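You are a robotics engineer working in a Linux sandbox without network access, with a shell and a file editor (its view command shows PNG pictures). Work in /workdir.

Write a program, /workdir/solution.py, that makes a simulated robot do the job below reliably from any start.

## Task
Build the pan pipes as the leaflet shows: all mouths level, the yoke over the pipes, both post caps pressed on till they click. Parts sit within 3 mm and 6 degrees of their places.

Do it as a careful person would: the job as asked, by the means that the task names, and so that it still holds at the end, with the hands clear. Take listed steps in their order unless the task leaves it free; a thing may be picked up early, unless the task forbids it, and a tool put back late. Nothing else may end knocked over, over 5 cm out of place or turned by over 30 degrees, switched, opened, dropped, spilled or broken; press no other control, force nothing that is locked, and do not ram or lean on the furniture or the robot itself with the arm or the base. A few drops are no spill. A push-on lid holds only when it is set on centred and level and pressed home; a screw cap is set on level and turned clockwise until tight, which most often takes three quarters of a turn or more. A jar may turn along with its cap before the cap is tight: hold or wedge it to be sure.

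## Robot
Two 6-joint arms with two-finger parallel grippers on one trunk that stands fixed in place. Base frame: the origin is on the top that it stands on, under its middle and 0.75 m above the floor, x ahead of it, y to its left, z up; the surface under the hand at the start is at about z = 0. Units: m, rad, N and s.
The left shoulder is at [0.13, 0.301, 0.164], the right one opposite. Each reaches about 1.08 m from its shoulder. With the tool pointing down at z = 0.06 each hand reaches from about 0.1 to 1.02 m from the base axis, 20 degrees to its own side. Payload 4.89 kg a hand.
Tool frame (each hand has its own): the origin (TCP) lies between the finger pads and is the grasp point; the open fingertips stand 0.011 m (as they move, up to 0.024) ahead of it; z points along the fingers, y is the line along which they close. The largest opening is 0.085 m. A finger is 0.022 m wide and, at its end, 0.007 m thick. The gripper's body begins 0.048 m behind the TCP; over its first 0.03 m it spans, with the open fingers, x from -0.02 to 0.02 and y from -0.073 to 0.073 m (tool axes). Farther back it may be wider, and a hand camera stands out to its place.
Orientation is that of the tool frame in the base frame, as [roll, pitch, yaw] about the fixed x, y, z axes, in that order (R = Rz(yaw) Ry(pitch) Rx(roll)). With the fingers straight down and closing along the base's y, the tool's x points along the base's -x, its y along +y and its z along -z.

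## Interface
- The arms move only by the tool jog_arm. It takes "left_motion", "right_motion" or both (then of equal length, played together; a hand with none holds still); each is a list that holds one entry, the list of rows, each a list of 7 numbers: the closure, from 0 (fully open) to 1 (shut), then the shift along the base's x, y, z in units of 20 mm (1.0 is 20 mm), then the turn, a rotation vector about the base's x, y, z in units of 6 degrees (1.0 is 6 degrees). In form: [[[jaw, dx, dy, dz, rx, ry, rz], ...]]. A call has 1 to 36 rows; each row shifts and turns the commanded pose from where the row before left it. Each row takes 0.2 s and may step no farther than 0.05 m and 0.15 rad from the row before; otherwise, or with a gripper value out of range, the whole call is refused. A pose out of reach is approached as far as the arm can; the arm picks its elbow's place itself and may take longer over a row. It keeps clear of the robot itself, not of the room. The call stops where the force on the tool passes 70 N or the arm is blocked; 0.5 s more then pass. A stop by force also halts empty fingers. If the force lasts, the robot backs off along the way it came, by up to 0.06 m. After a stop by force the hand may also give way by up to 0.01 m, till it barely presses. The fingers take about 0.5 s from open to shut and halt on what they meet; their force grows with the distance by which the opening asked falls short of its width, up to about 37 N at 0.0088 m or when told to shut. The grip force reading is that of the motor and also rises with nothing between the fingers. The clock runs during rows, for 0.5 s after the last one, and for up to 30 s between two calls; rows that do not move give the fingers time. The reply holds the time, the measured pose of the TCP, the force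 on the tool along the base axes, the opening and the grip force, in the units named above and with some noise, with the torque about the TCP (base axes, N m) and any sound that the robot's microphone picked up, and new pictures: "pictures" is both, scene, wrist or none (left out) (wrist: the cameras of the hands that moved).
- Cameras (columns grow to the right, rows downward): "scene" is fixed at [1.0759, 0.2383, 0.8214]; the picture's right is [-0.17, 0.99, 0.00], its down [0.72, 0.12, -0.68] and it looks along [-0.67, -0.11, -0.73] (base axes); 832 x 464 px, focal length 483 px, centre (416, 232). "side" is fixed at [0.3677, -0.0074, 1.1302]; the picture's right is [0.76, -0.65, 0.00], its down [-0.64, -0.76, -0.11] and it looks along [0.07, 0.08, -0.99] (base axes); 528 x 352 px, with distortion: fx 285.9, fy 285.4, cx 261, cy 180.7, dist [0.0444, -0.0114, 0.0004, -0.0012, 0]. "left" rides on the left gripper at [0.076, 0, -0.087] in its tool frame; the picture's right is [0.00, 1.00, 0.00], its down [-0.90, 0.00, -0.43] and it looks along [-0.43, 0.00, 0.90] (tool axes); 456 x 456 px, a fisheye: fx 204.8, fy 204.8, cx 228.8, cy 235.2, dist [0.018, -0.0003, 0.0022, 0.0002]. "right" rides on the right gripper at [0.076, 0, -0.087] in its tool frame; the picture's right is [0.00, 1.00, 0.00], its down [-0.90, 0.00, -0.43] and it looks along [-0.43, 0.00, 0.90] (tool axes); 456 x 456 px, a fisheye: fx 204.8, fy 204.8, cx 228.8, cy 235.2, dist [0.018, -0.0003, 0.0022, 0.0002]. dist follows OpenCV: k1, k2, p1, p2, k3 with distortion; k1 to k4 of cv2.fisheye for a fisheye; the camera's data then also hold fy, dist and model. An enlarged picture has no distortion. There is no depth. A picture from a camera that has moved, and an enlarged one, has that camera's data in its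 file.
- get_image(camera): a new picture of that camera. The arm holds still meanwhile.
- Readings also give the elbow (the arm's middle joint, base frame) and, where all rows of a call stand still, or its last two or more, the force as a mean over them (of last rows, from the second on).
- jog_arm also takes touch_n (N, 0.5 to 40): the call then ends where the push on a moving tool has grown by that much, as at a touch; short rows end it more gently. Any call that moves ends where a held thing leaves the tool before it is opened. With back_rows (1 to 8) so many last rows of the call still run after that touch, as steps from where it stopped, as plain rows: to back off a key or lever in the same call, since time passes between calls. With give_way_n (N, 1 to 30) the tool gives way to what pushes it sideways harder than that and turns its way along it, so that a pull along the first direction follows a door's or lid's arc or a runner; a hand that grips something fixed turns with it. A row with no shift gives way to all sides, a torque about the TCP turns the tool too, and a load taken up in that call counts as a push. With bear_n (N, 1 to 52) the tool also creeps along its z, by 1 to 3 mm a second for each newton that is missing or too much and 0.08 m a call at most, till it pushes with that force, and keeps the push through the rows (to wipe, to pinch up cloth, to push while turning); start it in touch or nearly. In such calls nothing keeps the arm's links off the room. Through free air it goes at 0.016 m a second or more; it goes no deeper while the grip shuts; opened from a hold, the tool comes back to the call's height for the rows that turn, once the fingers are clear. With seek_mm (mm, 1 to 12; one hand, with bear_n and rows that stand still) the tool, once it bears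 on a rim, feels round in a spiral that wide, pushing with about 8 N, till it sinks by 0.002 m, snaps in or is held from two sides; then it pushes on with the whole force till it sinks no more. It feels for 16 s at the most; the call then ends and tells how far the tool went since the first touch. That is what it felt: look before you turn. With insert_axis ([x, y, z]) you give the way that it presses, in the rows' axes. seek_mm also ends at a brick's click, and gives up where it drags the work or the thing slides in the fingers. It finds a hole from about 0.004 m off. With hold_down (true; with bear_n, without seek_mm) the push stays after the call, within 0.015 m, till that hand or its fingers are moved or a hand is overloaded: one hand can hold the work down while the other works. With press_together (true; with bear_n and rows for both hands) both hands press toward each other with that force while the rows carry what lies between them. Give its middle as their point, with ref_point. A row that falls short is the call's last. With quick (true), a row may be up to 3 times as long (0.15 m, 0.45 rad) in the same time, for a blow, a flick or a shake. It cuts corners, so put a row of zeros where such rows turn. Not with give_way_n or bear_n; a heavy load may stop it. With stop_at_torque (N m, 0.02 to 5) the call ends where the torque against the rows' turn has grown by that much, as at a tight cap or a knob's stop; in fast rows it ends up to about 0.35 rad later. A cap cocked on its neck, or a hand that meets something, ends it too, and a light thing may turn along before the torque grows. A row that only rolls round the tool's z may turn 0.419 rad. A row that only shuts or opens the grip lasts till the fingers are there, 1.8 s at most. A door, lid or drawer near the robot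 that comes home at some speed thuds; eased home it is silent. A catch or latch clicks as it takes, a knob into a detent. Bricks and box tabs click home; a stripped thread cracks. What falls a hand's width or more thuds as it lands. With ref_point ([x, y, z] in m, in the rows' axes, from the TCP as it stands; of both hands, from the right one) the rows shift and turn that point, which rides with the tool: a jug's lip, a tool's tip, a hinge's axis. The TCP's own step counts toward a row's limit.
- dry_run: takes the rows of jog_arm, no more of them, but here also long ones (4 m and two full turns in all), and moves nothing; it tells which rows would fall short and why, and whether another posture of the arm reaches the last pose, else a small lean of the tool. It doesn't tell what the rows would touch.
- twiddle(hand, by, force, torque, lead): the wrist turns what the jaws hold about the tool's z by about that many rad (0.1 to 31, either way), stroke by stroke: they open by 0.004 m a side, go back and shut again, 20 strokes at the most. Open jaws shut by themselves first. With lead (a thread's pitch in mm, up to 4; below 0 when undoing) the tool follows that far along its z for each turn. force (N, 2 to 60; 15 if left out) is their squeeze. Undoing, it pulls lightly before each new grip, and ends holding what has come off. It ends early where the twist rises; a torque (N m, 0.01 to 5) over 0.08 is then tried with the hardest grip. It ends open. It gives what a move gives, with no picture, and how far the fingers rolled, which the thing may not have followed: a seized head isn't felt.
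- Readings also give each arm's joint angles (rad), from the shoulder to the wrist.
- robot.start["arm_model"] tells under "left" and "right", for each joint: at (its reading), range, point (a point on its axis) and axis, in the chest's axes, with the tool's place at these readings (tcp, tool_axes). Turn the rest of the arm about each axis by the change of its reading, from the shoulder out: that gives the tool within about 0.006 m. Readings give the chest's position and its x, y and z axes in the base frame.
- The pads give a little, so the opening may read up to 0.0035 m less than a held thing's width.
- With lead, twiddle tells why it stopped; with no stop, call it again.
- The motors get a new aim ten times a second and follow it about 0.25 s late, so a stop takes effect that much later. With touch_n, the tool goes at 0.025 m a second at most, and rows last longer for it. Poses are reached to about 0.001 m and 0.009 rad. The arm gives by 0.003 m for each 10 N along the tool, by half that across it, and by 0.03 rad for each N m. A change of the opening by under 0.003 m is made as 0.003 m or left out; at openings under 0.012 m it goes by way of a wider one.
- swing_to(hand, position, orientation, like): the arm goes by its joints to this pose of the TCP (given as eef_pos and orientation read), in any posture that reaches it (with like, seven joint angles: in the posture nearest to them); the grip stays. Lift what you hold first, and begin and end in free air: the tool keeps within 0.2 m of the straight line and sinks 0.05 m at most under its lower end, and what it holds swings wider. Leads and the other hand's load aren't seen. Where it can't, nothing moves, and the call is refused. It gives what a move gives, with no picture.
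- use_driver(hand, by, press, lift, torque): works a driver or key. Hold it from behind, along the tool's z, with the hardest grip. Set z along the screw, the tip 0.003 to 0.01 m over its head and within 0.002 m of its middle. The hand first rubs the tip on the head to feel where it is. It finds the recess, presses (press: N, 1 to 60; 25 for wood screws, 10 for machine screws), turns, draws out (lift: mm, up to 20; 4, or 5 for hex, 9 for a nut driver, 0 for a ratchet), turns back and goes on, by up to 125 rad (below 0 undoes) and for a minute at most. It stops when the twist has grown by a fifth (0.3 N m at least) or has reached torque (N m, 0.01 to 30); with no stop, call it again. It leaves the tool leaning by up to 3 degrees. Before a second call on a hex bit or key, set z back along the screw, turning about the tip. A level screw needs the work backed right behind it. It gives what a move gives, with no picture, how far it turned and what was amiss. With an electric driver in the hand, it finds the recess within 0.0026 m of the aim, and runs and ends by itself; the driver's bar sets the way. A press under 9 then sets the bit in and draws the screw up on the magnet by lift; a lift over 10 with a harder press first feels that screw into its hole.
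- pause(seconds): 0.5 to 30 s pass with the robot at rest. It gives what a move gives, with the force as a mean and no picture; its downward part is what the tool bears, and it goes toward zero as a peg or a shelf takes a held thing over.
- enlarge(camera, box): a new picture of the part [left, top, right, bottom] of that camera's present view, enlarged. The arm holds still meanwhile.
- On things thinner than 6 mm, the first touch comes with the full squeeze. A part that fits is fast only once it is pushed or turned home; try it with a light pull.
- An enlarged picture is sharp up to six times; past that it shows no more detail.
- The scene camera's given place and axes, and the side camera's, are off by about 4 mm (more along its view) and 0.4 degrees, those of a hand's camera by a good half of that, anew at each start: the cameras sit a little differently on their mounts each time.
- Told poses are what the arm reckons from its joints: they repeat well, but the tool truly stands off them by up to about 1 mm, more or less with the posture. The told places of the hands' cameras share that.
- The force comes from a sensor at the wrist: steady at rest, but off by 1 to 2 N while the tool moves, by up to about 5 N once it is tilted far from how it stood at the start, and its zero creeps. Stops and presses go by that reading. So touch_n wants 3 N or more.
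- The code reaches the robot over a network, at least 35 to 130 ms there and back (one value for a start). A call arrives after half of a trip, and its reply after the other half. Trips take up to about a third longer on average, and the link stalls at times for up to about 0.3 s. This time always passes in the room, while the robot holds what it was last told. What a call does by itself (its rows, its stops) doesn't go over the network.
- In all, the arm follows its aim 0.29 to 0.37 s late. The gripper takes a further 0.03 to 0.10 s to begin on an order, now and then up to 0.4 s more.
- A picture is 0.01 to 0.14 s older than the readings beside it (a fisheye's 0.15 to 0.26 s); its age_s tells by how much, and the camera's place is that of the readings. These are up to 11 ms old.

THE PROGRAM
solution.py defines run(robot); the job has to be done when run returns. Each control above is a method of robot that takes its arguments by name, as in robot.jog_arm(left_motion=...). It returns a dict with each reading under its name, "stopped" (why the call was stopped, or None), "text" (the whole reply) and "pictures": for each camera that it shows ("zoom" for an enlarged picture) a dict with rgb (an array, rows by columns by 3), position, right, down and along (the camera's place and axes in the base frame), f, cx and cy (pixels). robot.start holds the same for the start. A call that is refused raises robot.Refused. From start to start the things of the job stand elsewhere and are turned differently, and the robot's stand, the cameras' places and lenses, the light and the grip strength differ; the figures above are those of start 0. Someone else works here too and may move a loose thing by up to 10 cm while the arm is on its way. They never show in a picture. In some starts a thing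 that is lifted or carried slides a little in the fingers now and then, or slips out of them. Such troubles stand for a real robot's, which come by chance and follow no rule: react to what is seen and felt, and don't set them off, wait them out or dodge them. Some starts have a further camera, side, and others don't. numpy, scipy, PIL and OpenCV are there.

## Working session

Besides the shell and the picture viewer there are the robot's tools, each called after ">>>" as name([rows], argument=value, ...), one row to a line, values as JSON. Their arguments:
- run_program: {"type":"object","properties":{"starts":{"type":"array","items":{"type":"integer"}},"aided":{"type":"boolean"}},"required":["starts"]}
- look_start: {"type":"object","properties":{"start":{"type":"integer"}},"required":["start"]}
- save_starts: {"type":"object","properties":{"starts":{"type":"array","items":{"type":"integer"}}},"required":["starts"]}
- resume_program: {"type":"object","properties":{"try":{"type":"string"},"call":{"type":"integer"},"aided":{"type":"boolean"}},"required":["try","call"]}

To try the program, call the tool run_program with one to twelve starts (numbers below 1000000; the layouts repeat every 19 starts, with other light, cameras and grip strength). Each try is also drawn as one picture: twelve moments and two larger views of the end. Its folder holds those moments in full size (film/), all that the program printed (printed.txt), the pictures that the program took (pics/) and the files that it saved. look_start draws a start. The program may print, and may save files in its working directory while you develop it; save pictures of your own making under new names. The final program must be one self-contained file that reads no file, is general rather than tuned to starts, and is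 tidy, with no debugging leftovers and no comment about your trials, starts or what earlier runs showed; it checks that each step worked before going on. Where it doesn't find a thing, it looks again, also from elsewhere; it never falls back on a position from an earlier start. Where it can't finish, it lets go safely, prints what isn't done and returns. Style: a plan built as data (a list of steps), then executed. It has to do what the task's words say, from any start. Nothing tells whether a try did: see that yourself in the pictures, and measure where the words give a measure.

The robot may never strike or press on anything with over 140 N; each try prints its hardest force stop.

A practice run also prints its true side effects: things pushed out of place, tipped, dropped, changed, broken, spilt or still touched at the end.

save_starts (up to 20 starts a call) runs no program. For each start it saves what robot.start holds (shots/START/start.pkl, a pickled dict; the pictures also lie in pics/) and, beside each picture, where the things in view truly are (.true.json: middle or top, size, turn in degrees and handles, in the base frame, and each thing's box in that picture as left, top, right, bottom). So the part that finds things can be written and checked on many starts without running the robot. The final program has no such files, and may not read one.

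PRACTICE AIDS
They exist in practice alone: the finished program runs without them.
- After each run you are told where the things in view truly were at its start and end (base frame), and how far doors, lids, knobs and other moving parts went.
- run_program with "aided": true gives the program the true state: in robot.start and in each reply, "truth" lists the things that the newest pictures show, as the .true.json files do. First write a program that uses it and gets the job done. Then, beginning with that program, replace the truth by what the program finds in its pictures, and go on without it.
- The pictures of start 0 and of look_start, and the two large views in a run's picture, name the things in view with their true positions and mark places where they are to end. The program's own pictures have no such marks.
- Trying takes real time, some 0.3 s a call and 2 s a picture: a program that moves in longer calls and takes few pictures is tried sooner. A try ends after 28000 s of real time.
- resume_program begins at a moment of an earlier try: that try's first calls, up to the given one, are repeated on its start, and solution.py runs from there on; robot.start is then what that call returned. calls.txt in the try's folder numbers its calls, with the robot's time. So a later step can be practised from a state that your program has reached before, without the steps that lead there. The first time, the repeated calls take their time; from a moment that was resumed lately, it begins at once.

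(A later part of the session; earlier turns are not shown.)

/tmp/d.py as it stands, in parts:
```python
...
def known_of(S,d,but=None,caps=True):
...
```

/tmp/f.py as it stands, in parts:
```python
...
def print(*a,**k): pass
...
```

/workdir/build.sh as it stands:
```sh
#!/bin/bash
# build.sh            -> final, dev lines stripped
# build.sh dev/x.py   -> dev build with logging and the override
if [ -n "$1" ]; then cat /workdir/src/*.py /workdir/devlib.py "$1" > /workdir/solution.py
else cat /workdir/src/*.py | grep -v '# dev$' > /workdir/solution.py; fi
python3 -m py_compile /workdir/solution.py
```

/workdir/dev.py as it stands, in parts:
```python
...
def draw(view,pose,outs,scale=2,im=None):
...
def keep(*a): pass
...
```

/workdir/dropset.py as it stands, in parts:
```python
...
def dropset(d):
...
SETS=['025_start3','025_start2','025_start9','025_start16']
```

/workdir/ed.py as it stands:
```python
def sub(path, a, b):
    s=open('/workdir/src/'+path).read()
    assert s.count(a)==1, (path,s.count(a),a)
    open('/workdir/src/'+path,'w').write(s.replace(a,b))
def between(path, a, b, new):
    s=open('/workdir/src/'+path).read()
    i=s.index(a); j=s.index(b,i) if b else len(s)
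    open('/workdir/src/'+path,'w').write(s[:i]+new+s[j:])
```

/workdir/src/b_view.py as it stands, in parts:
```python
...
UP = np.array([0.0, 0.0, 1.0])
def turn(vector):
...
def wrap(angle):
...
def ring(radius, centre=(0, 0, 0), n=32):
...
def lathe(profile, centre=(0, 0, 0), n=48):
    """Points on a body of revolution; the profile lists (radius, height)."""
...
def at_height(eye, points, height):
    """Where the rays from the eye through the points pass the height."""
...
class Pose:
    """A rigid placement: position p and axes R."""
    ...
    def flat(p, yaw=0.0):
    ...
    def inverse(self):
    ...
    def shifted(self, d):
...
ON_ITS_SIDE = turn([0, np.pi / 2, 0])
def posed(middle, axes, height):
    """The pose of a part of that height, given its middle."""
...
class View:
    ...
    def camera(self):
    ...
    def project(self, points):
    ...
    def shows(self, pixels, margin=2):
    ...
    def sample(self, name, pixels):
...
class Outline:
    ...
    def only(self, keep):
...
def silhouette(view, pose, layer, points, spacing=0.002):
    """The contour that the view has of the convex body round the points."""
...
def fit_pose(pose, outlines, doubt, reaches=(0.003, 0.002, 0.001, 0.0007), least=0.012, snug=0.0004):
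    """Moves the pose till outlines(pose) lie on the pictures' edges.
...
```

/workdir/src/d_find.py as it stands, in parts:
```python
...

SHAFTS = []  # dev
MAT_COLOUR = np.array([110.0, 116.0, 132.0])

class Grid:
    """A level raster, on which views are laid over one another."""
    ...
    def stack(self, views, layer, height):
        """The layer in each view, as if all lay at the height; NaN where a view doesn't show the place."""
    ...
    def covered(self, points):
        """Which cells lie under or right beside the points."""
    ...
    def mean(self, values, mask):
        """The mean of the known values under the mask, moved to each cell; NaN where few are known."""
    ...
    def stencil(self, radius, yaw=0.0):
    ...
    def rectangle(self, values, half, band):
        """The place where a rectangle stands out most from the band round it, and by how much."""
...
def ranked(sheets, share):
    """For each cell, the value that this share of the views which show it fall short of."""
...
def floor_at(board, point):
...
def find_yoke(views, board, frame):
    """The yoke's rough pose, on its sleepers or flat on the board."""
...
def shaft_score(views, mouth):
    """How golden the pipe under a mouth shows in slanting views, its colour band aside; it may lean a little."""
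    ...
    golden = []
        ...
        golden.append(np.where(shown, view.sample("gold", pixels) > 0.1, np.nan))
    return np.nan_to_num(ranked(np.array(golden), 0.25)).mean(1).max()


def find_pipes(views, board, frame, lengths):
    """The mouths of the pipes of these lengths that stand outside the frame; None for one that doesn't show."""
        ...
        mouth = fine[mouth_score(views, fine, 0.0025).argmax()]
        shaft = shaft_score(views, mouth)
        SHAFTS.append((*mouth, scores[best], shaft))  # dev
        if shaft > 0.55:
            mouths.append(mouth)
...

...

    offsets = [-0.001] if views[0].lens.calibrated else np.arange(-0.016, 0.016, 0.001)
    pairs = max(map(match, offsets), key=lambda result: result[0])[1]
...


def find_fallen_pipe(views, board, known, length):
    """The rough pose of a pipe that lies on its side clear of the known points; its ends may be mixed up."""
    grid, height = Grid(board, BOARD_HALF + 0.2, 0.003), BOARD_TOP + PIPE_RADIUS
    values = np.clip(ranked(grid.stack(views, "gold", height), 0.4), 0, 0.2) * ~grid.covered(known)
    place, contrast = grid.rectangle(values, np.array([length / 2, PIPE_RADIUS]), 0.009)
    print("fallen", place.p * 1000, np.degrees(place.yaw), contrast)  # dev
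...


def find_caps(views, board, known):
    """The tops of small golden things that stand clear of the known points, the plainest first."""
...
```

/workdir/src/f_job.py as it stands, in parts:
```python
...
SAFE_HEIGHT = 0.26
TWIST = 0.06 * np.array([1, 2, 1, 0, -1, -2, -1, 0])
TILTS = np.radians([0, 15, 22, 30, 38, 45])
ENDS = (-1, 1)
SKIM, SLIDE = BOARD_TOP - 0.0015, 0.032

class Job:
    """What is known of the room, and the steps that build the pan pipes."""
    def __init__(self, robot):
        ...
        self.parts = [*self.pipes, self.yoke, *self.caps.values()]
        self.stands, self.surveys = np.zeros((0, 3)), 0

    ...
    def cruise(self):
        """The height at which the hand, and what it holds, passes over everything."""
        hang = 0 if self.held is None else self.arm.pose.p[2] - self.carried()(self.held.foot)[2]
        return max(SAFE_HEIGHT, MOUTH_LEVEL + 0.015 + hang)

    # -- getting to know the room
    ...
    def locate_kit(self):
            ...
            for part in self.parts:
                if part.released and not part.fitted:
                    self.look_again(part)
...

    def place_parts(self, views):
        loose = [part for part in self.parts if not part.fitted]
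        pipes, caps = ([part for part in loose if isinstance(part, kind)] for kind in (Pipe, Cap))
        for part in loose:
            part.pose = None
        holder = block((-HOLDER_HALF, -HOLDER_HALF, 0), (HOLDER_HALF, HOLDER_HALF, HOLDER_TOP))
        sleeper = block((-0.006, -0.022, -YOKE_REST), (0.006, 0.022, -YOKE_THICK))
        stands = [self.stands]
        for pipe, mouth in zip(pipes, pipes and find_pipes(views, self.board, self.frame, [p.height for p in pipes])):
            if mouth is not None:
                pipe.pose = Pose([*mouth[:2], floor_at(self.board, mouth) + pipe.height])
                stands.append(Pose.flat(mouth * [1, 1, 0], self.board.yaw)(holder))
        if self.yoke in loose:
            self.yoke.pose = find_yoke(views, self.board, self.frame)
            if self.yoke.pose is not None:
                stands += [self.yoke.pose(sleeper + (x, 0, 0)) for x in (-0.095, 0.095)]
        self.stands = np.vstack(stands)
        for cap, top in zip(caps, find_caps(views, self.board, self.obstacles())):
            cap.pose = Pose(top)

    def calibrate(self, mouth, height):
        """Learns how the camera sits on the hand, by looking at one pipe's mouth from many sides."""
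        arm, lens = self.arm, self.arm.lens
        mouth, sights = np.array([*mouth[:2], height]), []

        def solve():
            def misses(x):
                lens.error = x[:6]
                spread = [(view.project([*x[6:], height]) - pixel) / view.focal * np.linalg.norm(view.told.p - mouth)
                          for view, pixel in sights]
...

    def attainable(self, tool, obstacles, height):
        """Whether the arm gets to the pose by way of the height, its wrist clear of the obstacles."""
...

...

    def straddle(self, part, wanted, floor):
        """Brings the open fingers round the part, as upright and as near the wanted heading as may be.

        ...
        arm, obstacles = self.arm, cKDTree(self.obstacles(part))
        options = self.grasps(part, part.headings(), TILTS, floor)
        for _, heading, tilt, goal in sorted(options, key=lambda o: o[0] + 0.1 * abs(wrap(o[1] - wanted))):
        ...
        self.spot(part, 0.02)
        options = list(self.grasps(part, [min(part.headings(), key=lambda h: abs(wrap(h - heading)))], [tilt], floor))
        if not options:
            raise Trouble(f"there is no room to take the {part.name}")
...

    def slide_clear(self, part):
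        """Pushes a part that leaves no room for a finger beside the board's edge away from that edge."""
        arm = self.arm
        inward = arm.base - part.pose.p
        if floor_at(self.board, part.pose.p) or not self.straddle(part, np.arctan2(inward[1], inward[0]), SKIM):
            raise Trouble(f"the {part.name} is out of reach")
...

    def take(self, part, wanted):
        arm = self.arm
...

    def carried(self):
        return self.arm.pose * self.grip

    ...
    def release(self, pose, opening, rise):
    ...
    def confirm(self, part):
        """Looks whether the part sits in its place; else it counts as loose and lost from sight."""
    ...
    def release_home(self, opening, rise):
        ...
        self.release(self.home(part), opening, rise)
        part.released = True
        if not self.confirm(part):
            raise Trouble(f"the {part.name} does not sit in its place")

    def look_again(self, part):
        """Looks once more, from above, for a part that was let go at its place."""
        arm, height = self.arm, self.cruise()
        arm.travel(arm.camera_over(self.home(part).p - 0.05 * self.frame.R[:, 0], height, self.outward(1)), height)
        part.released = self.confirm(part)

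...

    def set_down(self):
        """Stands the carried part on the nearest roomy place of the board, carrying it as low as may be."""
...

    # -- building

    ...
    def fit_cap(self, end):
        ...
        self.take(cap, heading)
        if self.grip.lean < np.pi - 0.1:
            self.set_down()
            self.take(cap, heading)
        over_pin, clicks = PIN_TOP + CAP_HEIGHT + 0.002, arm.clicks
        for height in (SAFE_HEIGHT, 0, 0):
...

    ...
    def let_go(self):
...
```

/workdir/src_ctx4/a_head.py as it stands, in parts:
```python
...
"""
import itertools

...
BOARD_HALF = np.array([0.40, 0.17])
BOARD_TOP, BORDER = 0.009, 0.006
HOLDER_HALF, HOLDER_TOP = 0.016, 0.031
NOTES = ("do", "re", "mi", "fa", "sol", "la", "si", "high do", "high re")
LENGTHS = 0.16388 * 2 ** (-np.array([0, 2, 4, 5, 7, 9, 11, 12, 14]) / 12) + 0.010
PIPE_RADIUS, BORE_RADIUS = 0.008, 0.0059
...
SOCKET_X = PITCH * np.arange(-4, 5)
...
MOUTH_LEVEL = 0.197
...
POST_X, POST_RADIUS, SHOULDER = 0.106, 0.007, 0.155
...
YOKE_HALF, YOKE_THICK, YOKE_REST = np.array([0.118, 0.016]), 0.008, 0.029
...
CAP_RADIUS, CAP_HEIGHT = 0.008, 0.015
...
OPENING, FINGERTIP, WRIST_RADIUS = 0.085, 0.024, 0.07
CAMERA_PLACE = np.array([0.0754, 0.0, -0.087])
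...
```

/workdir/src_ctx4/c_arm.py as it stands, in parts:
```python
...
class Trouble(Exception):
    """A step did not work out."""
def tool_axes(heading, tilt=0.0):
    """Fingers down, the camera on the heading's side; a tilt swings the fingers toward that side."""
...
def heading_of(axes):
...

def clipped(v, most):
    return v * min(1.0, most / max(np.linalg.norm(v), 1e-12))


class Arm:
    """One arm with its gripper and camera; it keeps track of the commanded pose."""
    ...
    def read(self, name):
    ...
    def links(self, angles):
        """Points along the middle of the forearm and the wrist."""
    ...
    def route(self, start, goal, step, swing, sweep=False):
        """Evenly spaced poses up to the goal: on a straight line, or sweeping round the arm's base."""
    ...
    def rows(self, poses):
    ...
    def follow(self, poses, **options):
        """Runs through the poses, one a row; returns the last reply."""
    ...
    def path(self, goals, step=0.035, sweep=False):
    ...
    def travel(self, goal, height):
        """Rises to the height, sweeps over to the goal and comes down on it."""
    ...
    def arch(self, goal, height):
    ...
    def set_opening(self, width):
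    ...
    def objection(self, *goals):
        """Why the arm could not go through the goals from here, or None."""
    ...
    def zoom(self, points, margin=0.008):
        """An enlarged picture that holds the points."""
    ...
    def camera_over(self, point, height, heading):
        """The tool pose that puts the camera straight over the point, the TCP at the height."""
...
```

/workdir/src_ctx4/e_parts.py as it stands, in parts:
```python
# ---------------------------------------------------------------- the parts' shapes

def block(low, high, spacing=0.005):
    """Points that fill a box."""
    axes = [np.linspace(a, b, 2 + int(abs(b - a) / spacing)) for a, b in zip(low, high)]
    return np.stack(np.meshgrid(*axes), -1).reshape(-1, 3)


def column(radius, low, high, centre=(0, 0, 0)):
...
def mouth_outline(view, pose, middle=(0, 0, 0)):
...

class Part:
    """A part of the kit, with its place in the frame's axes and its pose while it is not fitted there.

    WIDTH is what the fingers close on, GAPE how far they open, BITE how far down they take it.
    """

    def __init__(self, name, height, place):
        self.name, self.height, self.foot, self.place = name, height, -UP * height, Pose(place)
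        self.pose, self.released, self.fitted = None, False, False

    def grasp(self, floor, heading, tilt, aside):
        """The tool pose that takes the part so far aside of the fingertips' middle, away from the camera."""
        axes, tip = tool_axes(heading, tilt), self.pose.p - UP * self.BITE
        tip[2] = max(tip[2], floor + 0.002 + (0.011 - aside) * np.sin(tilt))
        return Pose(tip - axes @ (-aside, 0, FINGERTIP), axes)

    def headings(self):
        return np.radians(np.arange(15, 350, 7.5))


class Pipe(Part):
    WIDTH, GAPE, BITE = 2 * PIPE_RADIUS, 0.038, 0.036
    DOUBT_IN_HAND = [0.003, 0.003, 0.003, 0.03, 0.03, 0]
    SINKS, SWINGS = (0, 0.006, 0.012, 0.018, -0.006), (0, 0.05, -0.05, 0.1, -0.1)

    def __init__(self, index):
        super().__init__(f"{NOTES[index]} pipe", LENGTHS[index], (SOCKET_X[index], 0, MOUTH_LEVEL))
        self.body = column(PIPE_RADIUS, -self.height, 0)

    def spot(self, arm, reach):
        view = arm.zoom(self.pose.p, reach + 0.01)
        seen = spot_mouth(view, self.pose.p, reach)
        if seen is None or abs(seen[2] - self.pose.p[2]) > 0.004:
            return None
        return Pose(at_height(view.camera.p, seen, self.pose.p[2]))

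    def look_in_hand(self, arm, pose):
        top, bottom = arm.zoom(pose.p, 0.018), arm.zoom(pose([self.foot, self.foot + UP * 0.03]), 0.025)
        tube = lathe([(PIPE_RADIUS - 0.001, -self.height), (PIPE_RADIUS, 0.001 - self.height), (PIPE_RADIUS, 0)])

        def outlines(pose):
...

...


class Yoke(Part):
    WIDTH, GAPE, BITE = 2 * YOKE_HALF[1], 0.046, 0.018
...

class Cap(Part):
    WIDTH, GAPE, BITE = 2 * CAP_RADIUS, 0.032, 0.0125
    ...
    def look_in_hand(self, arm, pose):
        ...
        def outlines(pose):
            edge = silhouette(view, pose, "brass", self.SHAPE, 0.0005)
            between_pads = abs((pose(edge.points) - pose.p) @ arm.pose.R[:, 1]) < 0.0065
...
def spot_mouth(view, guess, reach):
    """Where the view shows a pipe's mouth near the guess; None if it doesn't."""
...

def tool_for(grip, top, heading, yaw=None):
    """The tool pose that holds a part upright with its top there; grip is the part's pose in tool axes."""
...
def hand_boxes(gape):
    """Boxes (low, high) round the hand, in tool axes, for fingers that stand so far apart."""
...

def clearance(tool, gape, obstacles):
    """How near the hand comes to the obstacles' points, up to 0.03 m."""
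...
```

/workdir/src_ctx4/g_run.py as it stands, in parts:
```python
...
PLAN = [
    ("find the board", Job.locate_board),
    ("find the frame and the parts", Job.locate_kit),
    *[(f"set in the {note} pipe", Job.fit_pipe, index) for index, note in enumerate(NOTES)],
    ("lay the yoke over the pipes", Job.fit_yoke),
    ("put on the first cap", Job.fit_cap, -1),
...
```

```bash
cd /workdir && python3 - <<'E'
from ed import *
sub('d_find.py','offsets = [-0.001]','offsets = [-0.003]')
sub('d_find.py','''        SHAFTS.append((*mouth, scores[best], shaft))  # dev
''','')
sub('d_find.py','SHAFTS = []  # dev\n','')
sub('d_find.py','''        shaft = shaft_score(views, mouth)
        if shaft > 0.55:''','''        if shaft_score(views, mouth) > 0.55:''')
sub('d_find.py','ranked(np.array(golden), 0.25)','ranked(np.array(golden), 0.3)')
sub('d_find.py','''    values = np.clip(ranked(grid.stack(views, "gold", height), 0.4), 0, 0.2) * ~grid.covered(known)
''','''    values = np.clip(np.nan_to_num(ranked(grid.stack(views, "gold", height), 0.4)), 0, 0.2) * ~grid.covered(known)
    values = ndimage.white_tophat(values, footprint=np.hypot(*grid.stencil(0.018)) < 0.018)
''')
between('e_parts.py','class Part:','class Yoke','''class Part:
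    """A part of the kit, with its place in the frame's axes and its pose while it is not fitted there.

    WIDTH is what the fingers close on, GAPE how far they open, BITE how far down they take it.
    A part is released once it has been in the hand: it may then be in its place, or have fallen over.
    """

    def __init__(self, name, height, place):
        self.name, self.height, self.foot, self.place = name, height, -UP * height, Pose(place)
        self.pose, self.released, self.fitted = None, False, False

    @property
    def lying(self):
        return self.pose.lean > 1

    def headings(self):
        return np.radians(np.arange(15, 350, 7.5))

    def approaches(self):
        """The ways to take the part, as (cost, heading, tilt)."""
        return [(0.5 * (tilt > 0) + tilt, heading, tilt) for heading in self.headings() for tilt in TILTS]

    def grasps(self, floor, heading, tilt):
        """The tool poses that take the part from that side, the best first."""
        asides = (0.005, 0.007, 0.009) if tilt else (0, 0.003, -0.003, 0.006, -0.006)
        return [fingertips_at(self.pose.p - UP * self.BITE, floor, heading, tilt, aside)
                for aside in ([0.011] if floor == SKIM else asides)]


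class RoundPart(Part):
    """A part that may fall on its side. It is then taken at a slant, from which a turn of the wrist stands it up.

    SHARES tell how far from its top it is taken then, LEAN how far it may still lean when it is let go.
    """

    def toward_foot(self):
        return np.arctan2(-self.pose.R[1, 2], -self.pose.R[0, 2]) % (2 * np.pi)

    def slants(self):
        return [(0.05 * rank, self.toward_foot(), tilt) for rank, tilt in enumerate(np.radians([45, 52, 38]))]

    def approaches(self):
        if not self.lying:
            return super().approaches()
        headings = (self.toward_foot() + np.radians(self.SIDES)) % (2 * np.pi)
        return self.slants() + [(0.2 + tilt, heading, tilt) for heading in headings for tilt in TILTS]

    def grasps(self, floor, heading, tilt):
        if not self.lying:
            return super().grasps(floor, heading, tilt)
        holds = [self.pose(self.foot * share) - UP * self.WIDTH / 2 for share in self.SHARES]
        return [fingertips_at(hold, max(floor, hold[2]), heading, tilt, 0.014 * tilt) for hold in holds]

    def contours(self, views):
        return lambda pose: [silhouette(view, pose, self.LAYER, self.shape) for view in views]

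    def spot(self, arm, reach):
        if not self.lying:
            return self.spot_standing(arm, reach)
        view = arm.zoom(self.pose([(0, 0, 0), self.foot]), 0.02)
        pose, share = fit_pose(self.pose, self.contours([view]), [0, 0.002, 0.002, 0.02, 0, 0], snug=0.0007)
        print("  lying", (pose.p - self.pose.p) * 1000, round(share, 2))  # dev
        return pose if share > 0.3 else None


class Pipe(RoundPart):
    WIDTH, GAPE, BITE = 2 * PIPE_RADIUS, 0.038, 0.036
    LAYER, SHARES, SIDES, LEAN = "gold", (0.45, 0.35, 0.55, 0.25), (0, 180), 0.0
    DOUBT_IN_HAND = [0.003, 0.003, 0.003, 0.03, 0.03, 0]
    SINKS, SWINGS = (0, 0.006, 0.012, 0.018, -0.006), (0, 0.05, -0.05, 0.1, -0.1, 0.15, -0.15)

    def __init__(self, index):
        super().__init__(f"{NOTES[index]} pipe", LENGTHS[index], (SOCKET_X[index], 0, MOUTH_LEVEL))
        self.body = column(PIPE_RADIUS, -self.height, 0)
        self.shape = lathe([(PIPE_RADIUS - 0.001, -self.height), (PIPE_RADIUS, 0.001 - self.height), (PIPE_RADIUS, 0)])

    def spot_standing(self, arm, reach):
        view = arm.zoom(self.pose.p, reach + 0.01)
        seen = spot_mouth(view, self.pose.p, reach)
        if seen is None or abs(seen[2] - self.pose.p[2]) > 0.004:
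            return None
        return Pose(at_height(view.camera.p, seen, self.pose.p[2]))

    def attitude(self, views):
        """The pose of the lying pipe in these views; its mouth is the end with the colour band."""
        pose, share = fit_pose(self.pose, self.contours(views), [0.01, 0.005, 0.005, 0.05, 0.1, 0],
                               (0.008, 0.005, 0.003, 0.002, 0.001), snug=0.0007)

        def band(pose):
            zones = block((-PIPE_RADIUS, -0.003, -0.002), (-PIPE_RADIUS, 0.003, 0.002), 0.002)
            points = pose(zones - UP * np.array([0.006, 0.018, 0.031])[:, None, None])
            colours = np.array([[view.sample(name, view.project(points)).mean(1) for name in ("red", "gold")] for view in views])
            return np.median(np.linalg.norm(np.diff(colours), axis=1).min(1))

        ends = pose, pose * Pose(self.foot, turn([np.pi, 0, 0]))
        print("  attitude", pose(self.foot / 2) * 1000, np.degrees(pose.lean), round(share, 2), [round(float(band(e)), 3) for e in ends])  # dev
        return max(ends, key=band) if share > 0.3 else None

    def look_in_hand(self, arm, pose):
        top, bottom = arm.zoom(pose.p, 0.018), arm.zoom(pose([self.foot, self.foot + UP * 0.03]), 0.035)

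        def outlines(pose):
            side = silhouette(bottom, pose, self.LAYER, self.shape)
            return [mouth_outline(top, pose), side.only(side.points[:, 2] < 0.04 - self.height)]

        return outlines


''')
between('e_parts.py','class Cap(','    def look_in_hand','''class Cap(RoundPart):
    WIDTH, GAPE, BITE = 2 * CAP_RADIUS, 0.032, 0.0125
    LAYER, SHARES, SIDES, LEAN = "brass", (0.47,), (0, 90, 180, 270), np.radians(30)
    DOUBT_IN_HAND = [0.0007, 0.0007, 0.002, 0, 0, 0]
    SINKS, SWINGS = (0,), (0,)

    def __init__(self, end):
        super().__init__("post cap", CAP_HEIGHT, (end * POST_X, 0, SHOULDER + YOKE_THICK + CAP_HEIGHT))
        self.body, self.clicked = column(CAP_RADIUS, -CAP_HEIGHT, 0), False
        self.shape = lathe([(CAP_RADIUS, -CAP_HEIGHT), (CAP_RADIUS, -0.0055), (0.0077, -0.0035), (0.0069, -0.0019),
                            (0.0057, -0.0008), (0.004, -0.0003), (0.001, 0)])

    def search(self, views, pose, reach):
        """The level shift of the pose, within reach, at which the cap's contour shows best, and how well."""
        shifts, scores = Grid(Pose(), (reach, reach), 0.0005).points.reshape(-1, 1, 3), []
        for edge in self.contours(views)(pose):
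            view, pixels = edge.view, edge.view.project(pose(edge.points) + shifts)
            step = edge.normals * 0.0006 * view.focal / np.linalg.norm(pose.p - view.camera.p)
            falls = view.sample(self.LAYER, pixels - step) - view.sample(self.LAYER, pixels + step)
            scores.append(np.clip(falls / 0.1, 0, 1).mean(1))
        scores = np.mean(scores, 0)
        return pose.shifted(shifts[scores.argmax(), 0]), scores.max()

    def spot_standing(self, arm, reach):
        view = arm.zoom(self.pose([(0, 0, 0), self.foot]), reach + 0.014)
        rough, score = self.search([view], self.pose, reach)
        pose, share = fit_pose(rough, self.contours([view]), [0.001, 0.001, 0, 0, 0, 0], (0.001, 0.0007), snug=0.0006)
        print("  cap", pose.p * 1000, round(score, 2), round(share, 2))  # dev
        return pose if share > 0.5 and score > 0.65 else None

    def attitude(self, views):
        """The pose, standing or lying any way round, that fits these views best."""
        middle = self.pose(self.foot / 2)
        results = []
        for axes in [np.eye(3)] + [turn(UP * yaw) @ ON_ITS_SIDE for yaw in np.radians(np.arange(0, 360, 15))]:
            rough, _ = self.search(views, posed(middle, axes, self.height), 0.006)
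            doubt = [0.001, 0.001, 0.001, 0.1 * (rough.lean > 1), 0, 0]
            results.append(fit_pose(rough, self.contours(views), doubt, (0.001, 0.0007), snug=0.0003))
        pose, share = max(results, key=lambda result: result[1])
        print("  attitude", pose(self.foot / 2) * 1000, np.degrees(pose.lean), np.array([s for _, s in results]) * 100 // 1)  # dev
        return pose if share > 0.4 else None

''')
sub('e_parts.py','silhouette(view, pose, "brass", self.SHAPE, 0.0005)','silhouette(view, pose, self.LAYER, self.shape, 0.0005)')
sub('e_parts.py','''def tool_for(''','''def fingertips_at(point, floor, heading, tilt, aside):
    """The tool pose that has the point so far aside of the fingertips' middle, away from the camera.

    The fingertips' lower corners stay above the floor.
    """
    axes, height = tool_axes(heading, tilt), max(point[2], floor + 0.002 + (0.011 - aside) * np.sin(tilt))
    return Pose([*point[:2], height] - axes @ (-aside, 0, FINGERTIP), axes)


def tool_for(''')
sub('f_job.py','''TILTS = np.radians([0, 15, 22, 30, 38, 45])
''','')
sub('f_job.py','SKIM, SLIDE = BOARD_TOP - 0.0015, 0.032','SLIDE = 0.032')
sub('e_parts.py','''the parts' shapes

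''','''the parts' shapes

TILTS = np.radians([0, 15, 22, 30, 38, 45])
SKIM = BOARD_TOP - 0.0015


''')
E
cat > /tmp/g.py <<'E'
__name__='x'; exec(open('/tmp/d.py').read()); np.set_printoptions(linewidth=250,precision=1)
ims=[]
for d in SETS:
    S=dropset(d)
    for t,zs in S['Z']:
        c=np.array(t['centre'])
        good=[v for v in zs if v.focal[0]>700 and v.shows(v.project(c))]
        if t['name'].endswith(' pipe'):
            if not 80<t['tilt']<110: continue
            p=Pipe(NOTES.index(t['name'][:-5])); p.pose=find_fallen_pipe(S['V'],S['board'],known_of(S,d,t['name']),p.height)
            print(d,t['name'],c*1000,t['tilt'],len(good)); p.attitude(good)
        else:
            p=Cap(1); p.pose=Pose([c[0]+.002,c[1]-.001,.024]); print(d,t['name'],c*1000,t['tilt'],len(good)); t0=time.time(); q=p.attitude(good); print(time.time()-t0)
            row=[]
            for v in (good+[None]*4)[:4]:
                if v is None: row.append(np.zeros((130,130,3),np.uint8)); continue
                im=draw(v,q,p.contours([v])(q),3) if q else cv2.resize(v.picture['rgb'][:,:,::-1],None,fx=3,fy=3)
                u=v.project(c)*3; r=int(3*.018*v.focal[0]/np.linalg.norm(c-v.camera.p))
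                row.append(cv2.resize(cv2.getRectSubPix(im,(2*r,2*r),tuple(map(float,u))),(130,130),interpolation=cv2.INTER_AREA))
            ims.append(np.hstack(row))
    print('none:',end=''); find_fallen_pipe(S['V'],S['board'],known_of(S,d),.083)
cv2.imwrite('v/t.png',np.hstack([np.vstack(ims[:4]),np.vstack(ims[4:])]))
E
python3 /tmp/g.py | cut -c1-220
```

```text
fallen [437.5 328.6   0. ] -101.91562018281714 0.09667794
025_start3 do pipe [437. 329.  17.] 90 1
  attitude [436.5 328.9  16.4] 89.2451073803097 0.82 [0.006, 0.338]
fallen [248.6 223.3   0. ] -89.91562018281715 0.08842935
025_start3 sol pipe [249. 226.  17.] 90 2
  attitude [248.4 226.1  16.8] 89.81612769051759 0.98 [0.336, 0.002]
025_start3 post cap [444. 288.  17.] 90 4
  attitude [443.2 287.8  17.2] 89.99999999999999 [41. 18. 17. 23. 24. 34. 30. 21. 18. 18. 36. 39. 24. 22. 20. 22. 48. 69. 56. 20. 16. 21. 34. 39. 26.]
0.8433339595794678
025_start3 post cap [464. -32.  17.] 90 4
  attitude [463.7 -32.4  17.3] 89.99999999999999 [36. 48. 21. 19. 19. 29. 39. 40. 22. 21. 18. 23. 44. 41. 19. 20. 21. 35. 72. 71. 35. 17. 19. 26. 40.]
0.8457975387573242
none:fallen [155.8  85.2   0. ] -89.91562018281715 0.03692328
fallen [489.2 344.7   0. ] -179.91657763257928 0.07337179
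025_start2 si pipe [488. 342.  17.] 90 3
  attitude [488.5 342.   16.8] 89.95147257166303 0.86 [0.007, 0.466]
025_start2 post cap [409. 154.  17.] 90 4
  attitude [408.9 154.2  17.1] 89.99999999999999 [32. 34. 29. 22. 23. 32. 48. 47. 37. 26. 24. 26. 34. 35. 27. 25. 25. 24. 30. 30. 29. 20. 22. 24. 29.]
0.8836648464202881
025_start2 post cap [333.  39.  17.] 90 4
  attitude [332.3  39.2  17.5] 89.99999999999999 [32. 37. 22. 21. 22. 22. 30. 33. 19. 23. 19. 24. 51. 45. 23. 19. 19. 23. 34. 38. 21. 18. 19. 23. 40.]
0.8792626857757568
none:fallen [ 220.2 -339.7    0. ] -89.91657763257929 0.07735865
fallen [498.3 424.3   0. ] -36.005078888360195 0.0968118
025_start9 do pipe [497. 424.  17.] 96 2
  attitude [497.3 424.   16.9] 95.85178939780968 0.78 [0.34, 0.003]
fallen [513.3 460.3   0. ] -93.0050788883602 0.08586444
025_start9 re pipe [510. 455.  24.] 102 1
  attitude [509.3 452.4  26.7] 92.91359747889771 0.78 [0.003, 0.194]
025_start9 post cap [270. 365.  17.] 90 3
  attitude [269.9 365.4  16.3] 89.99999999999999 [36. 38. 22. 23. 23. 35. 28. 20. 14. 17. 22. 43. 41. 20. 17. 14. 19. 37. 36. 22. 17. 19. 23. 76. 79.]
0.6505446434020996
025_start9 post cap [492. 246.  17.] 0 4
  attitude [492.  246.   17.4] 0.0 [87. 39. 43. 41. 34. 36. 33. 37. 41. 38. 38. 40. 35. 43. 52. 44. 36. 35. 29. 38. 47. 40. 32. 33. 37.]
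0.8606359958648682
none:fallen [ 222.2 -289.7    0. ] -90.00507888836019 0.07562896
fallen [464.5 195.6   0. ] -104.82291886035814 0.09892974
025_start16 do pipe [464. 196.  17.] 90 1
  attitude [464.6 196.3  16. ] 92.64074356074462 0.58 [0.025, 0.005]
fallen [248.9  74.9   0. ] -32.822918860358136 0.11460748
025_start16 re pipe [251.  76.  17.] 90 2
  attitude [250.4  75.7  16.6] 90.02264335998298 0.91 [0.019, 0.117]
fallen [515.6 165.7   0. ] -5.822918860358137 0.0824873
025_start16 fa pipe [512. 165.  21.] 102 2
  attitude [511.6 165.6  21. ] 101.88562464944374 0.83 [0.345, 0.007]
fallen [455.8  93.5   0. ] -176.82291886035813 0.10049346
025_start16 high re pipe [456.  92.  17.] 90 3
  attitude [456.2  91.9  16.8] 90.33565977834627 0.85 [0.003, 0.126]
025_start16 post cap [479. 149.  17.] 90 4
  attitude [478.5 149.4  16.8] 89.99999999999999 [38. 22. 20. 18. 25. 43. 35. 22. 19. 23. 49. 74. 60. 29. 17. 15. 29. 46. 47. 19. 21. 21. 25. 39. 28.]
0.8509016036987305
025_start16 post cap [350. 298.  17.] 90 4
  attitude [349.9 298.1  16. ] 89.99999999999999 [36. 32. 42. 17. 21. 21. 18. 28. 33. 23. 23. 27. 17. 42. 38. 19. 21. 22. 32. 46. 48. 32. 26. 22. 22.]
0.8544251918792725
none:fallen [503.7 144.7   0. ] -8.822918860358143 0.04835423
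```

View /workdir/v/t.png

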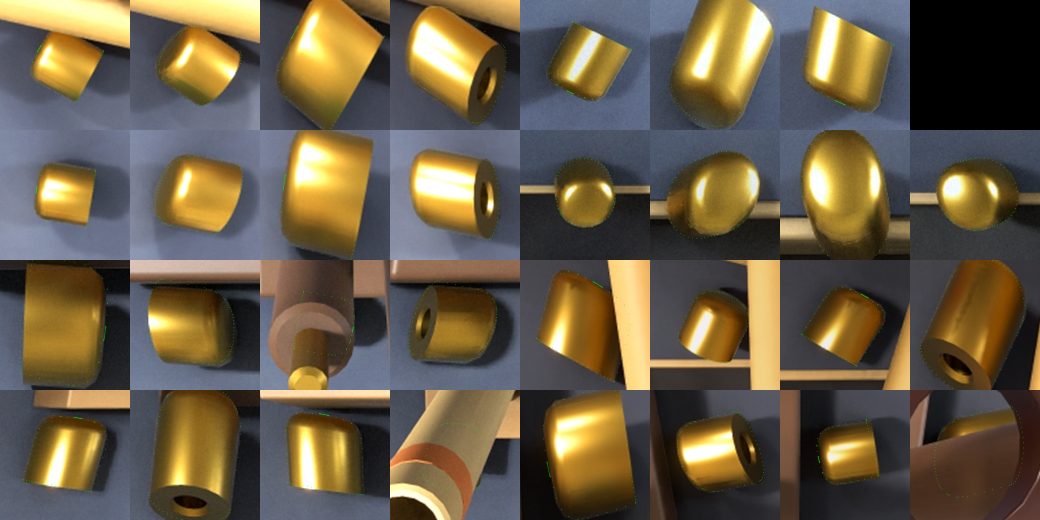

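```bash
cd /workdir && python3 - <<'E'
from ed import *
sub('d_find.py','Grid(board, BOARD_HALF + 0.2, 0.003), BOARD_TOP + PIPE_RADIUS','Grid(board, BOARD_HALF + (0.12, 0.2), 0.003), BOARD_TOP + PIPE_RADIUS')
sub('c_arm.py','''def clipped(''','''def tilt_of(axes):
    return np.arctan2(axes[2, 0], -axes[2, 2])


def clipped(''')
sub('e_parts.py','''    WIDTH is what the fingers close on, GAPE how far they open, BITE how far down they take it.
    A part is released once it has been in the hand: it may then be in its place, or have fallen over.
    """
''','''    WIDTH is what the fingers close on, GAPE how far they open, BITE how far down they take it.
    The hand may tilt by MOST_TILT to fit the part, and down to LEAST_TILT to set it on the board.
    A part that has been handled may be in its place already, or have fallen over.
    """

    MOST_TILT, LEAST_TILT = 0.9, -1.0
''')
sub('e_parts.py','self.pose, self.released, self.fitted','self.pose, self.handled, self.fitted')
sub('e_parts.py','''    SHARES tell how far from its top it is taken then, LEAN how far it may still lean when it is let go.
''','''    SHARES tell how far from its top it may be taken then, SIDES from which sides just to move it.
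''')
sub('e_parts.py','''    WIDTH, GAPE, BITE = 2 * PIPE_RADIUS, 0.038, 0.036
    LAYER, SHARES, SIDES, LEAN = "gold", (0.45, 0.35, 0.55, 0.25), (0, 180), 0.0''','''    WIDTH, GAPE, BITE, MOST_TILT = 2 * PIPE_RADIUS, 0.038, 0.036, 0.2
    LAYER, SHARES, SIDES = "gold", (0.45, 0.35, 0.55, 0.25), (0, 180)''')
sub('e_parts.py','''    WIDTH, GAPE, BITE = 2 * CAP_RADIUS, 0.032, 0.0125
    LAYER, SHARES, SIDES, LEAN = "brass", (0.47,), (0, 90, 180, 270), np.radians(30)''','''    WIDTH, GAPE, BITE, MOST_TILT, LEAST_TILT = 2 * CAP_RADIUS, 0.032, 0.0125, 0.1, np.radians(-15)
    LAYER, SHARES, SIDES = "brass", (0.47,), (0, 90, 180, 270)''')
sub('f_job.py','SLIDE = 0.032','SLIDE = 0.032\nCLUTTER_HEIGHT, CLUTTER_GAP = 0.12, 0.03')
sub('f_job.py','self.stands, self.surveys = np.zeros((0, 3)), 0','self.stands, self.surveys, self.disturbed = np.zeros((0, 3)), 0, False')
sub('f_job.py','''        hang = 0 if self.held is None else self.arm.pose.p[2] - self.carried()(self.held.foot)[2]
        return max(SAFE_HEIGHT, MOUTH_LEVEL + 0.015 + hang)
''','''        hang = 0 if self.held is None else np.linalg.norm(self.grip(self.held.foot))
        return max(SAFE_HEIGHT, MOUTH_LEVEL + 0.015 + hang)

    def overhang(self, tool, gape):
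        """How far the hand reaches into the space round the board, where other things may stand."""
        points = tool(hand_points(gape))
        beyond = (abs(self.board.inverse()(points)[:, :2]) - BOARD_HALF).max(1)
        return np.minimum(beyond - CLUTTER_GAP, CLUTTER_HEIGHT - points[:, 2]).max(initial=0)
''')
sub('e_parts.py','''def clearance(''','''@functools.cache
def hand_points(gape):
    return np.vstack([block(low, high, 0.02) for low, high in hand_boxes(gape)])


def clearance(''')
sub('a_head.py','import itertools','import functools\nimport itertools')
sub('f_job.py','if part.released and not part.fitted','if part.handled and not part.fitted')
between('f_job.py','    def place_parts','    def calibrate','''    def place_parts(self, views):
        loose = [part for part in self.parts if not part.fitted]
        for part in loose:
            part.pose = None
        if self.yoke in loose:
            self.place_yoke(views)
        self.place_pipes(views, [part for part in loose if isinstance(part, Pipe)])
        for cap, top in zip([part for part in loose if isinstance(part, Cap)], find_caps(views, self.board, self.obstacles())):
            cap.pose = Pose(top)

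    def place_yoke(self, views):
        yoke = self.yoke
        yoke.pose = find_yoke(views, self.board, self.frame)
        if yoke.pose is not None and not yoke.handled:
            sleeper = block((-0.006, -0.022, -YOKE_REST), (0.006, 0.022, -YOKE_THICK))
            self.stands = np.vstack([self.stands] + [yoke.pose(sleeper + (x, 0, 0)) for x in (-0.095, 0.095)])

    def place_pipes(self, views, pipes):
        holder = block((-HOLDER_HALF, -HOLDER_HALF, 0), (HOLDER_HALF, HOLDER_HALF, HOLDER_TOP))
        for pipe, mouth in zip(pipes, pipes and find_pipes(views, self.board, self.frame, [p.height for p in pipes])):
            if mouth is not None:
                pipe.pose = Pose([*mouth[:2], floor_at(self.board, mouth) + pipe.height])
                if not pipe.handled:
                    self.stands = np.vstack([self.stands, Pose.flat(mouth * [1, 1, 0], self.board.yaw)(holder)])
        for pipe in pipes:
            if pipe.handled:
                pipe.pose = find_fallen_pipe(views, self.board, self.obstacles(pipe), pipe.height) or pipe.pose

''')
between('f_job.py','    def grasps','    def attainable','''    def grasps(self, part, approaches, floor):
        """The tool poses round the part that stay above the floor and touch nothing else, each with its cost."""
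        obstacles = self.obstacles(part)
        if floor == 0:
            rims = [rectangle(BOARD_HALF - inset, BOARD_TOP, 0.003) for inset in np.arange(0, 0.05, 0.003)]
            obstacles = np.vstack([obstacles, self.board(np.vstack([rectangle(BOARD_HALF, 0.004, 0.003), *rims]))])
        obstacles = obstacles[np.linalg.norm((obstacles - part.middle)[:, :2], axis=1) < 0.3]
        for cost, heading, tilt in approaches:
            for rank, tool in enumerate(part.grasps(floor, heading, tilt)):
                room = clearance(tool, part.GAPE, obstacles)
                if room > 0.0005:
                    yield cost + 0.05 * rank + 0.001 / room + 20 * self.overhang(tool, part.GAPE), heading, tilt, tool
                if room > 0.01:
                    break

''')
sub('e_parts.py','''    @property
    def lying(self):''','''    @property
    def middle(self):
        return self.pose(self.foot / 2)

    @property
    def lying(self):''')
sub('e_parts.py','''        middle = self.pose(self.foot / 2)
        results = []''','''        results = []''')
sub('e_parts.py','posed(middle, axes, self.height)','posed(self.middle, axes, self.height)')
sub('f_job.py','''    def straddle(''','''    def examine(self, part):
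        """Finds how a part that may have fallen lies, by looking from sides where nothing hides it."""
        arm, obstacles, views = self.arm, cKDTree(self.obstacles(part)), []
        ends = part.pose([part.foot * 0.1, part.foot * 0.9])
        for offset in np.vstack([ring(0, n=1), ring(0.1, n=8)[[0, 4, 2, 6, 1, 5, 3, 7]]]):
            goal = arm.camera_over(part.middle + offset, SAFE_HEIGHT, np.pi)
            sight = np.linspace(ends, goal(CAMERA_PLACE), 60)[6:]
            if len(views) < 4 and obstacles.query(sight)[0].min() > 0.009 and self.attainable(goal, obstacles, SAFE_HEIGHT):
                arm.travel(goal, SAFE_HEIGHT)
                views.append(arm.zoom(ends, 0.03))
        keep(f"exam{arm.readings['time']:.0f}", views)  # dev
        seen = part.attitude(views) if views else None
        if seen is None:
            raise Trouble(f"the {part.name} can't be made out")
        part.pose = seen

    def straddle(''')
sub('f_job.py','self.grasps(part, part.headings(), TILTS, floor)','self.grasps(part, part.approaches(), floor)')
sub('f_job.py','''        options = list(self.grasps(part, [min(part.headings(), key=lambda h: abs(wrap(h - heading)))], [tilt], floor))
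''','''        approach = min(part.approaches(), key=lambda way: abs(wrap(way[1] - heading)) + abs(way[2] - tilt))
        options = list(self.grasps(part, [approach], floor))
''')
between('f_job.py','    def take(','    def carried','''    def pick(self, part, wanted):
        arm = self.arm
        if part.pose is None:
            raise Trouble(f"the {part.name} is not to be seen")
        if part.lying or (self.disturbed and isinstance(part, Cap)):
            self.examine(part)
        if part.lying:
            wanted = part.toward_foot()
        if not self.straddle(part, wanted, floor_at(self.board, part.middle)):
            self.slide_clear(part)
            if not self.straddle(part, wanted, 0.0):
                raise Trouble(f"the {part.name} is out of reach")
        arm.set_opening(0)
        part.handled = True
        print(" width", arm.width, arm.read("grip_force"), arm.read("contact_force"))  # dev
        if abs(arm.width - part.WIDTH) > 0.0025:
            raise Trouble(f"the {part.name} is not in the fingers")
        arm.holding, self.held, self.grip = True, part, arm.pose.inverse() * part.pose

    def take(self, part, wanted):
        """Gets the part into the hand from above; one that can't be taken so is first put in the open."""
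        for _ in range(5):
            if self.held is None:
                self.pick(part, wanted)
            if np.pi - self.grip.lean < part.MOST_TILT and not part.lying:
                return
            self.set_down()
        raise Trouble(f"the {part.name} could not be stood up")

''')
sub('f_job.py','''        part.released = True
''','')
sub('f_job.py','''        """Looks once more, from above, for a part that was let go at its place."""''','''        """Looks from above whether a part that has left the hand is in its place."""''')
sub('f_job.py','part.released = self.confirm(part)','self.confirm(part)')
between('f_job.py','    def set_down','    # -- building','''    def free_place(self, points):
        """The tool pose that puts the carried part on the nearest roomy place of the board, and the part's pose there.

        The part is stood up if the wrist can turn so far, else it is laid so that it can be taken at a slant.
        """
        arm, part, obstacles = self.arm, self.held, cKDTree(points)
        standing = self.grip.lean > np.pi - 0.96
        tilt = max(tilt_of((np.eye(3) if standing else ON_ITS_SIDE) @ self.grip.R.T), part.LEAST_TILT)
        places = Grid(self.board, BOARD_HALF - 0.03, 0.02).points.reshape(-1, 3)
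        places = places[np.linalg.norm(places - arm.base, axis=1) > 0.29]
        cramp = np.maximum(0.05 - cKDTree(points[:, :2]).query(places[:, :2])[0], 0)
        headings = np.r_[heading_of(arm.pose.R), np.radians(np.arange(30, 350, 30))]
        costs = (np.linalg.norm(places - arm.pose.p, axis=1) + 20 * cramp)[:, None] + 0.1 * abs(headings - headings[0])
        for i, k in zip(*np.unravel_index(np.argsort(costs, None), costs.shape)):
            axes = tool_axes(headings[k], tilt)
            body = (Pose(R=axes) * self.grip)(part.body)
            goal = Pose(places[i] - [*body.mean(0)[:2], body[:, 2].min() - BOARD_TOP], axes)
            rest = goal * self.grip
            if (obstacles.query(rest(part.body))[0].min() < 0.015 or not floor_at(self.board, rest.p)
                    or self.overhang(goal, part.GAPE) > 0.008 or clearance(goal, part.GAPE, points) < 0.01):
                continue
            part.pose = Pose.flat([*rest(part.foot)[:2], BOARD_TOP + part.height], rest.yaw) if standing else rest
            _, heading, slant = (0, headings[k], 0) if standing else part.slants()[0]
            again = part.grasps(BOARD_TOP, heading, slant)[0]
            if (clearance(again, part.GAPE, points) > 0.01 and self.overhang(again, part.GAPE) < 0.008
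                    and all(self.attainable(tool, obstacles, self.cruise()) for tool in (again, goal))):
                return goal, part.pose
        raise Trouble(f"there is no free place for the {part.name}")

    def set_down(self):
        """Puts the carried part on the board, carrying it as low as may be."""
        arm, part, points = self.arm, self.held, self.obstacles(self.held)
        obstacles, (goal, rest) = cKDTree(points), self.free_place(points)

        def roomy(tool):
            angles = arm.solve(tool)
            return (angles is not None and obstacles.query(arm.links(angles))[0].min() > WRIST_RADIUS
                    and clearance(tool, part.WIDTH, points) > 0.008 and self.overhang(tool, part.WIDTH) < 0.015
                    and obstacles.query((tool * self.grip)(part.body))[0].min() > 0.008)

        for height in (*np.arange(goal.p[2] + 0.03, self.cruise(), 0.03), self.cruise()):
            way = arm.arch(goal, height)
            if all(map(roomy, arm.route(*way[:2], 0.015, 0.1, sweep=True))) and not arm.objection(*way):
                break
        print(" set down", rest.p * 1000, np.degrees([rest.lean, heading_of(goal.R), tilt_of(goal.R)]), height)  # dev
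        arm.travel(goal.shifted(UP * 0.02), height)
        arm.follow(arm.path([goal.shifted(-UP * 0.005)], 0.002), touch_n=4)
        print(" down", (arm.pose.p - goal.p) * 1000, arm.read("contact_force"))  # dev
        self.release(rest, part.GAPE, 0.04)

''')
sub('f_job.py','''        if self.grip.lean < np.pi - 0.1:
            self.set_down()
            self.take(cap, heading)
''','')
sub('f_job.py','''        arm = self.arm
        if not arm.holding:
            self.held = None''','''        arm, self.disturbed = self.arm, True
        if not arm.holding:
            self.held = None''')
E
grep -n "released\|TILTS\|SKIM" src/*.py; python3 -c "import sys;print(sys.version)"
```

```text
src/e_parts.py:3:TILTS = np.radians([0, 15, 22, 30, 38, 45])
src/e_parts.py:4:SKIM = BOARD_TOP - 0.0015
src/e_parts.py:80:        return [(0.5 * (tilt > 0) + tilt, heading, tilt) for heading in self.headings() for tilt in TILTS]
src/e_parts.py:86:                for aside in ([0.011] if floor == SKIM else asides)]
src/e_parts.py:105:        return self.slants() + [(0.2 + tilt, heading, tilt) for heading in headings for tilt in TILTS]
src/f_job.py:278:        if floor_at(self.board, part.pose.p) or not self.straddle(part, np.arctan2(inward[1], inward[0]), SKIM):
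3.13.15 (main, Aug  5 2026, 12:25:43) [GCC 15.3.0]
```

```bash
cd /workdir && python3 - <<'E'
from ed import *
sub('f_job.py',' and not part.lying:\n                return',':\n                return')
E
cat > dev/t7.py <<'E'
ATTEMPTS = 5
CHANCE = dict(pipe=.6, cap=1, yoke=0)
def run(robot):
    import traceback
    job=Job(robot); rng=np.random.default_rng(int(robot.start['pictures']['left']['rgb'].sum()))
    pending={p:int(rng.integers(2,20)) for p in job.parts if rng.random()<CHANCE[p.name.split()[-1]]}
    plain=Arm.follow
    def follow(self,poses,**o):
        part=job.held
        if self.holding and part in pending and not o:
            pending[part]-=len(poses)
            if pending[part]<0:
                n=min(30,len(poses)+pending.pop(part)); poses=(poses+[poses[-1]]*3)[:n+2]; rows=self.rows(poses)
                for r in rows[n:]: r[0]=.4 if part is job.yoke else .7
                self.readings.update(robot.jog_arm(left_motion=[rows])); self.aim=poses[-1]; self.holding=False
                print('DROP',part.name,poses[n].p*1000)
                raise Trouble('dropped on purpose')
        return plain(self,poses,**o)
    Arm.follow=follow
    try:
        for n,step in enumerate(PLAN):
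            print("STEP",n,step[0],job.arms[0].readings['time'])
            if not perform(job,*step):
                print("GAVE UP"); job.let_go()
        print("DONE", job.arms[0].readings['time'])
    except Exception:
        print(traceback.format_exc())
E
./build.sh dev/t7.py
```

```text
(no output)
```

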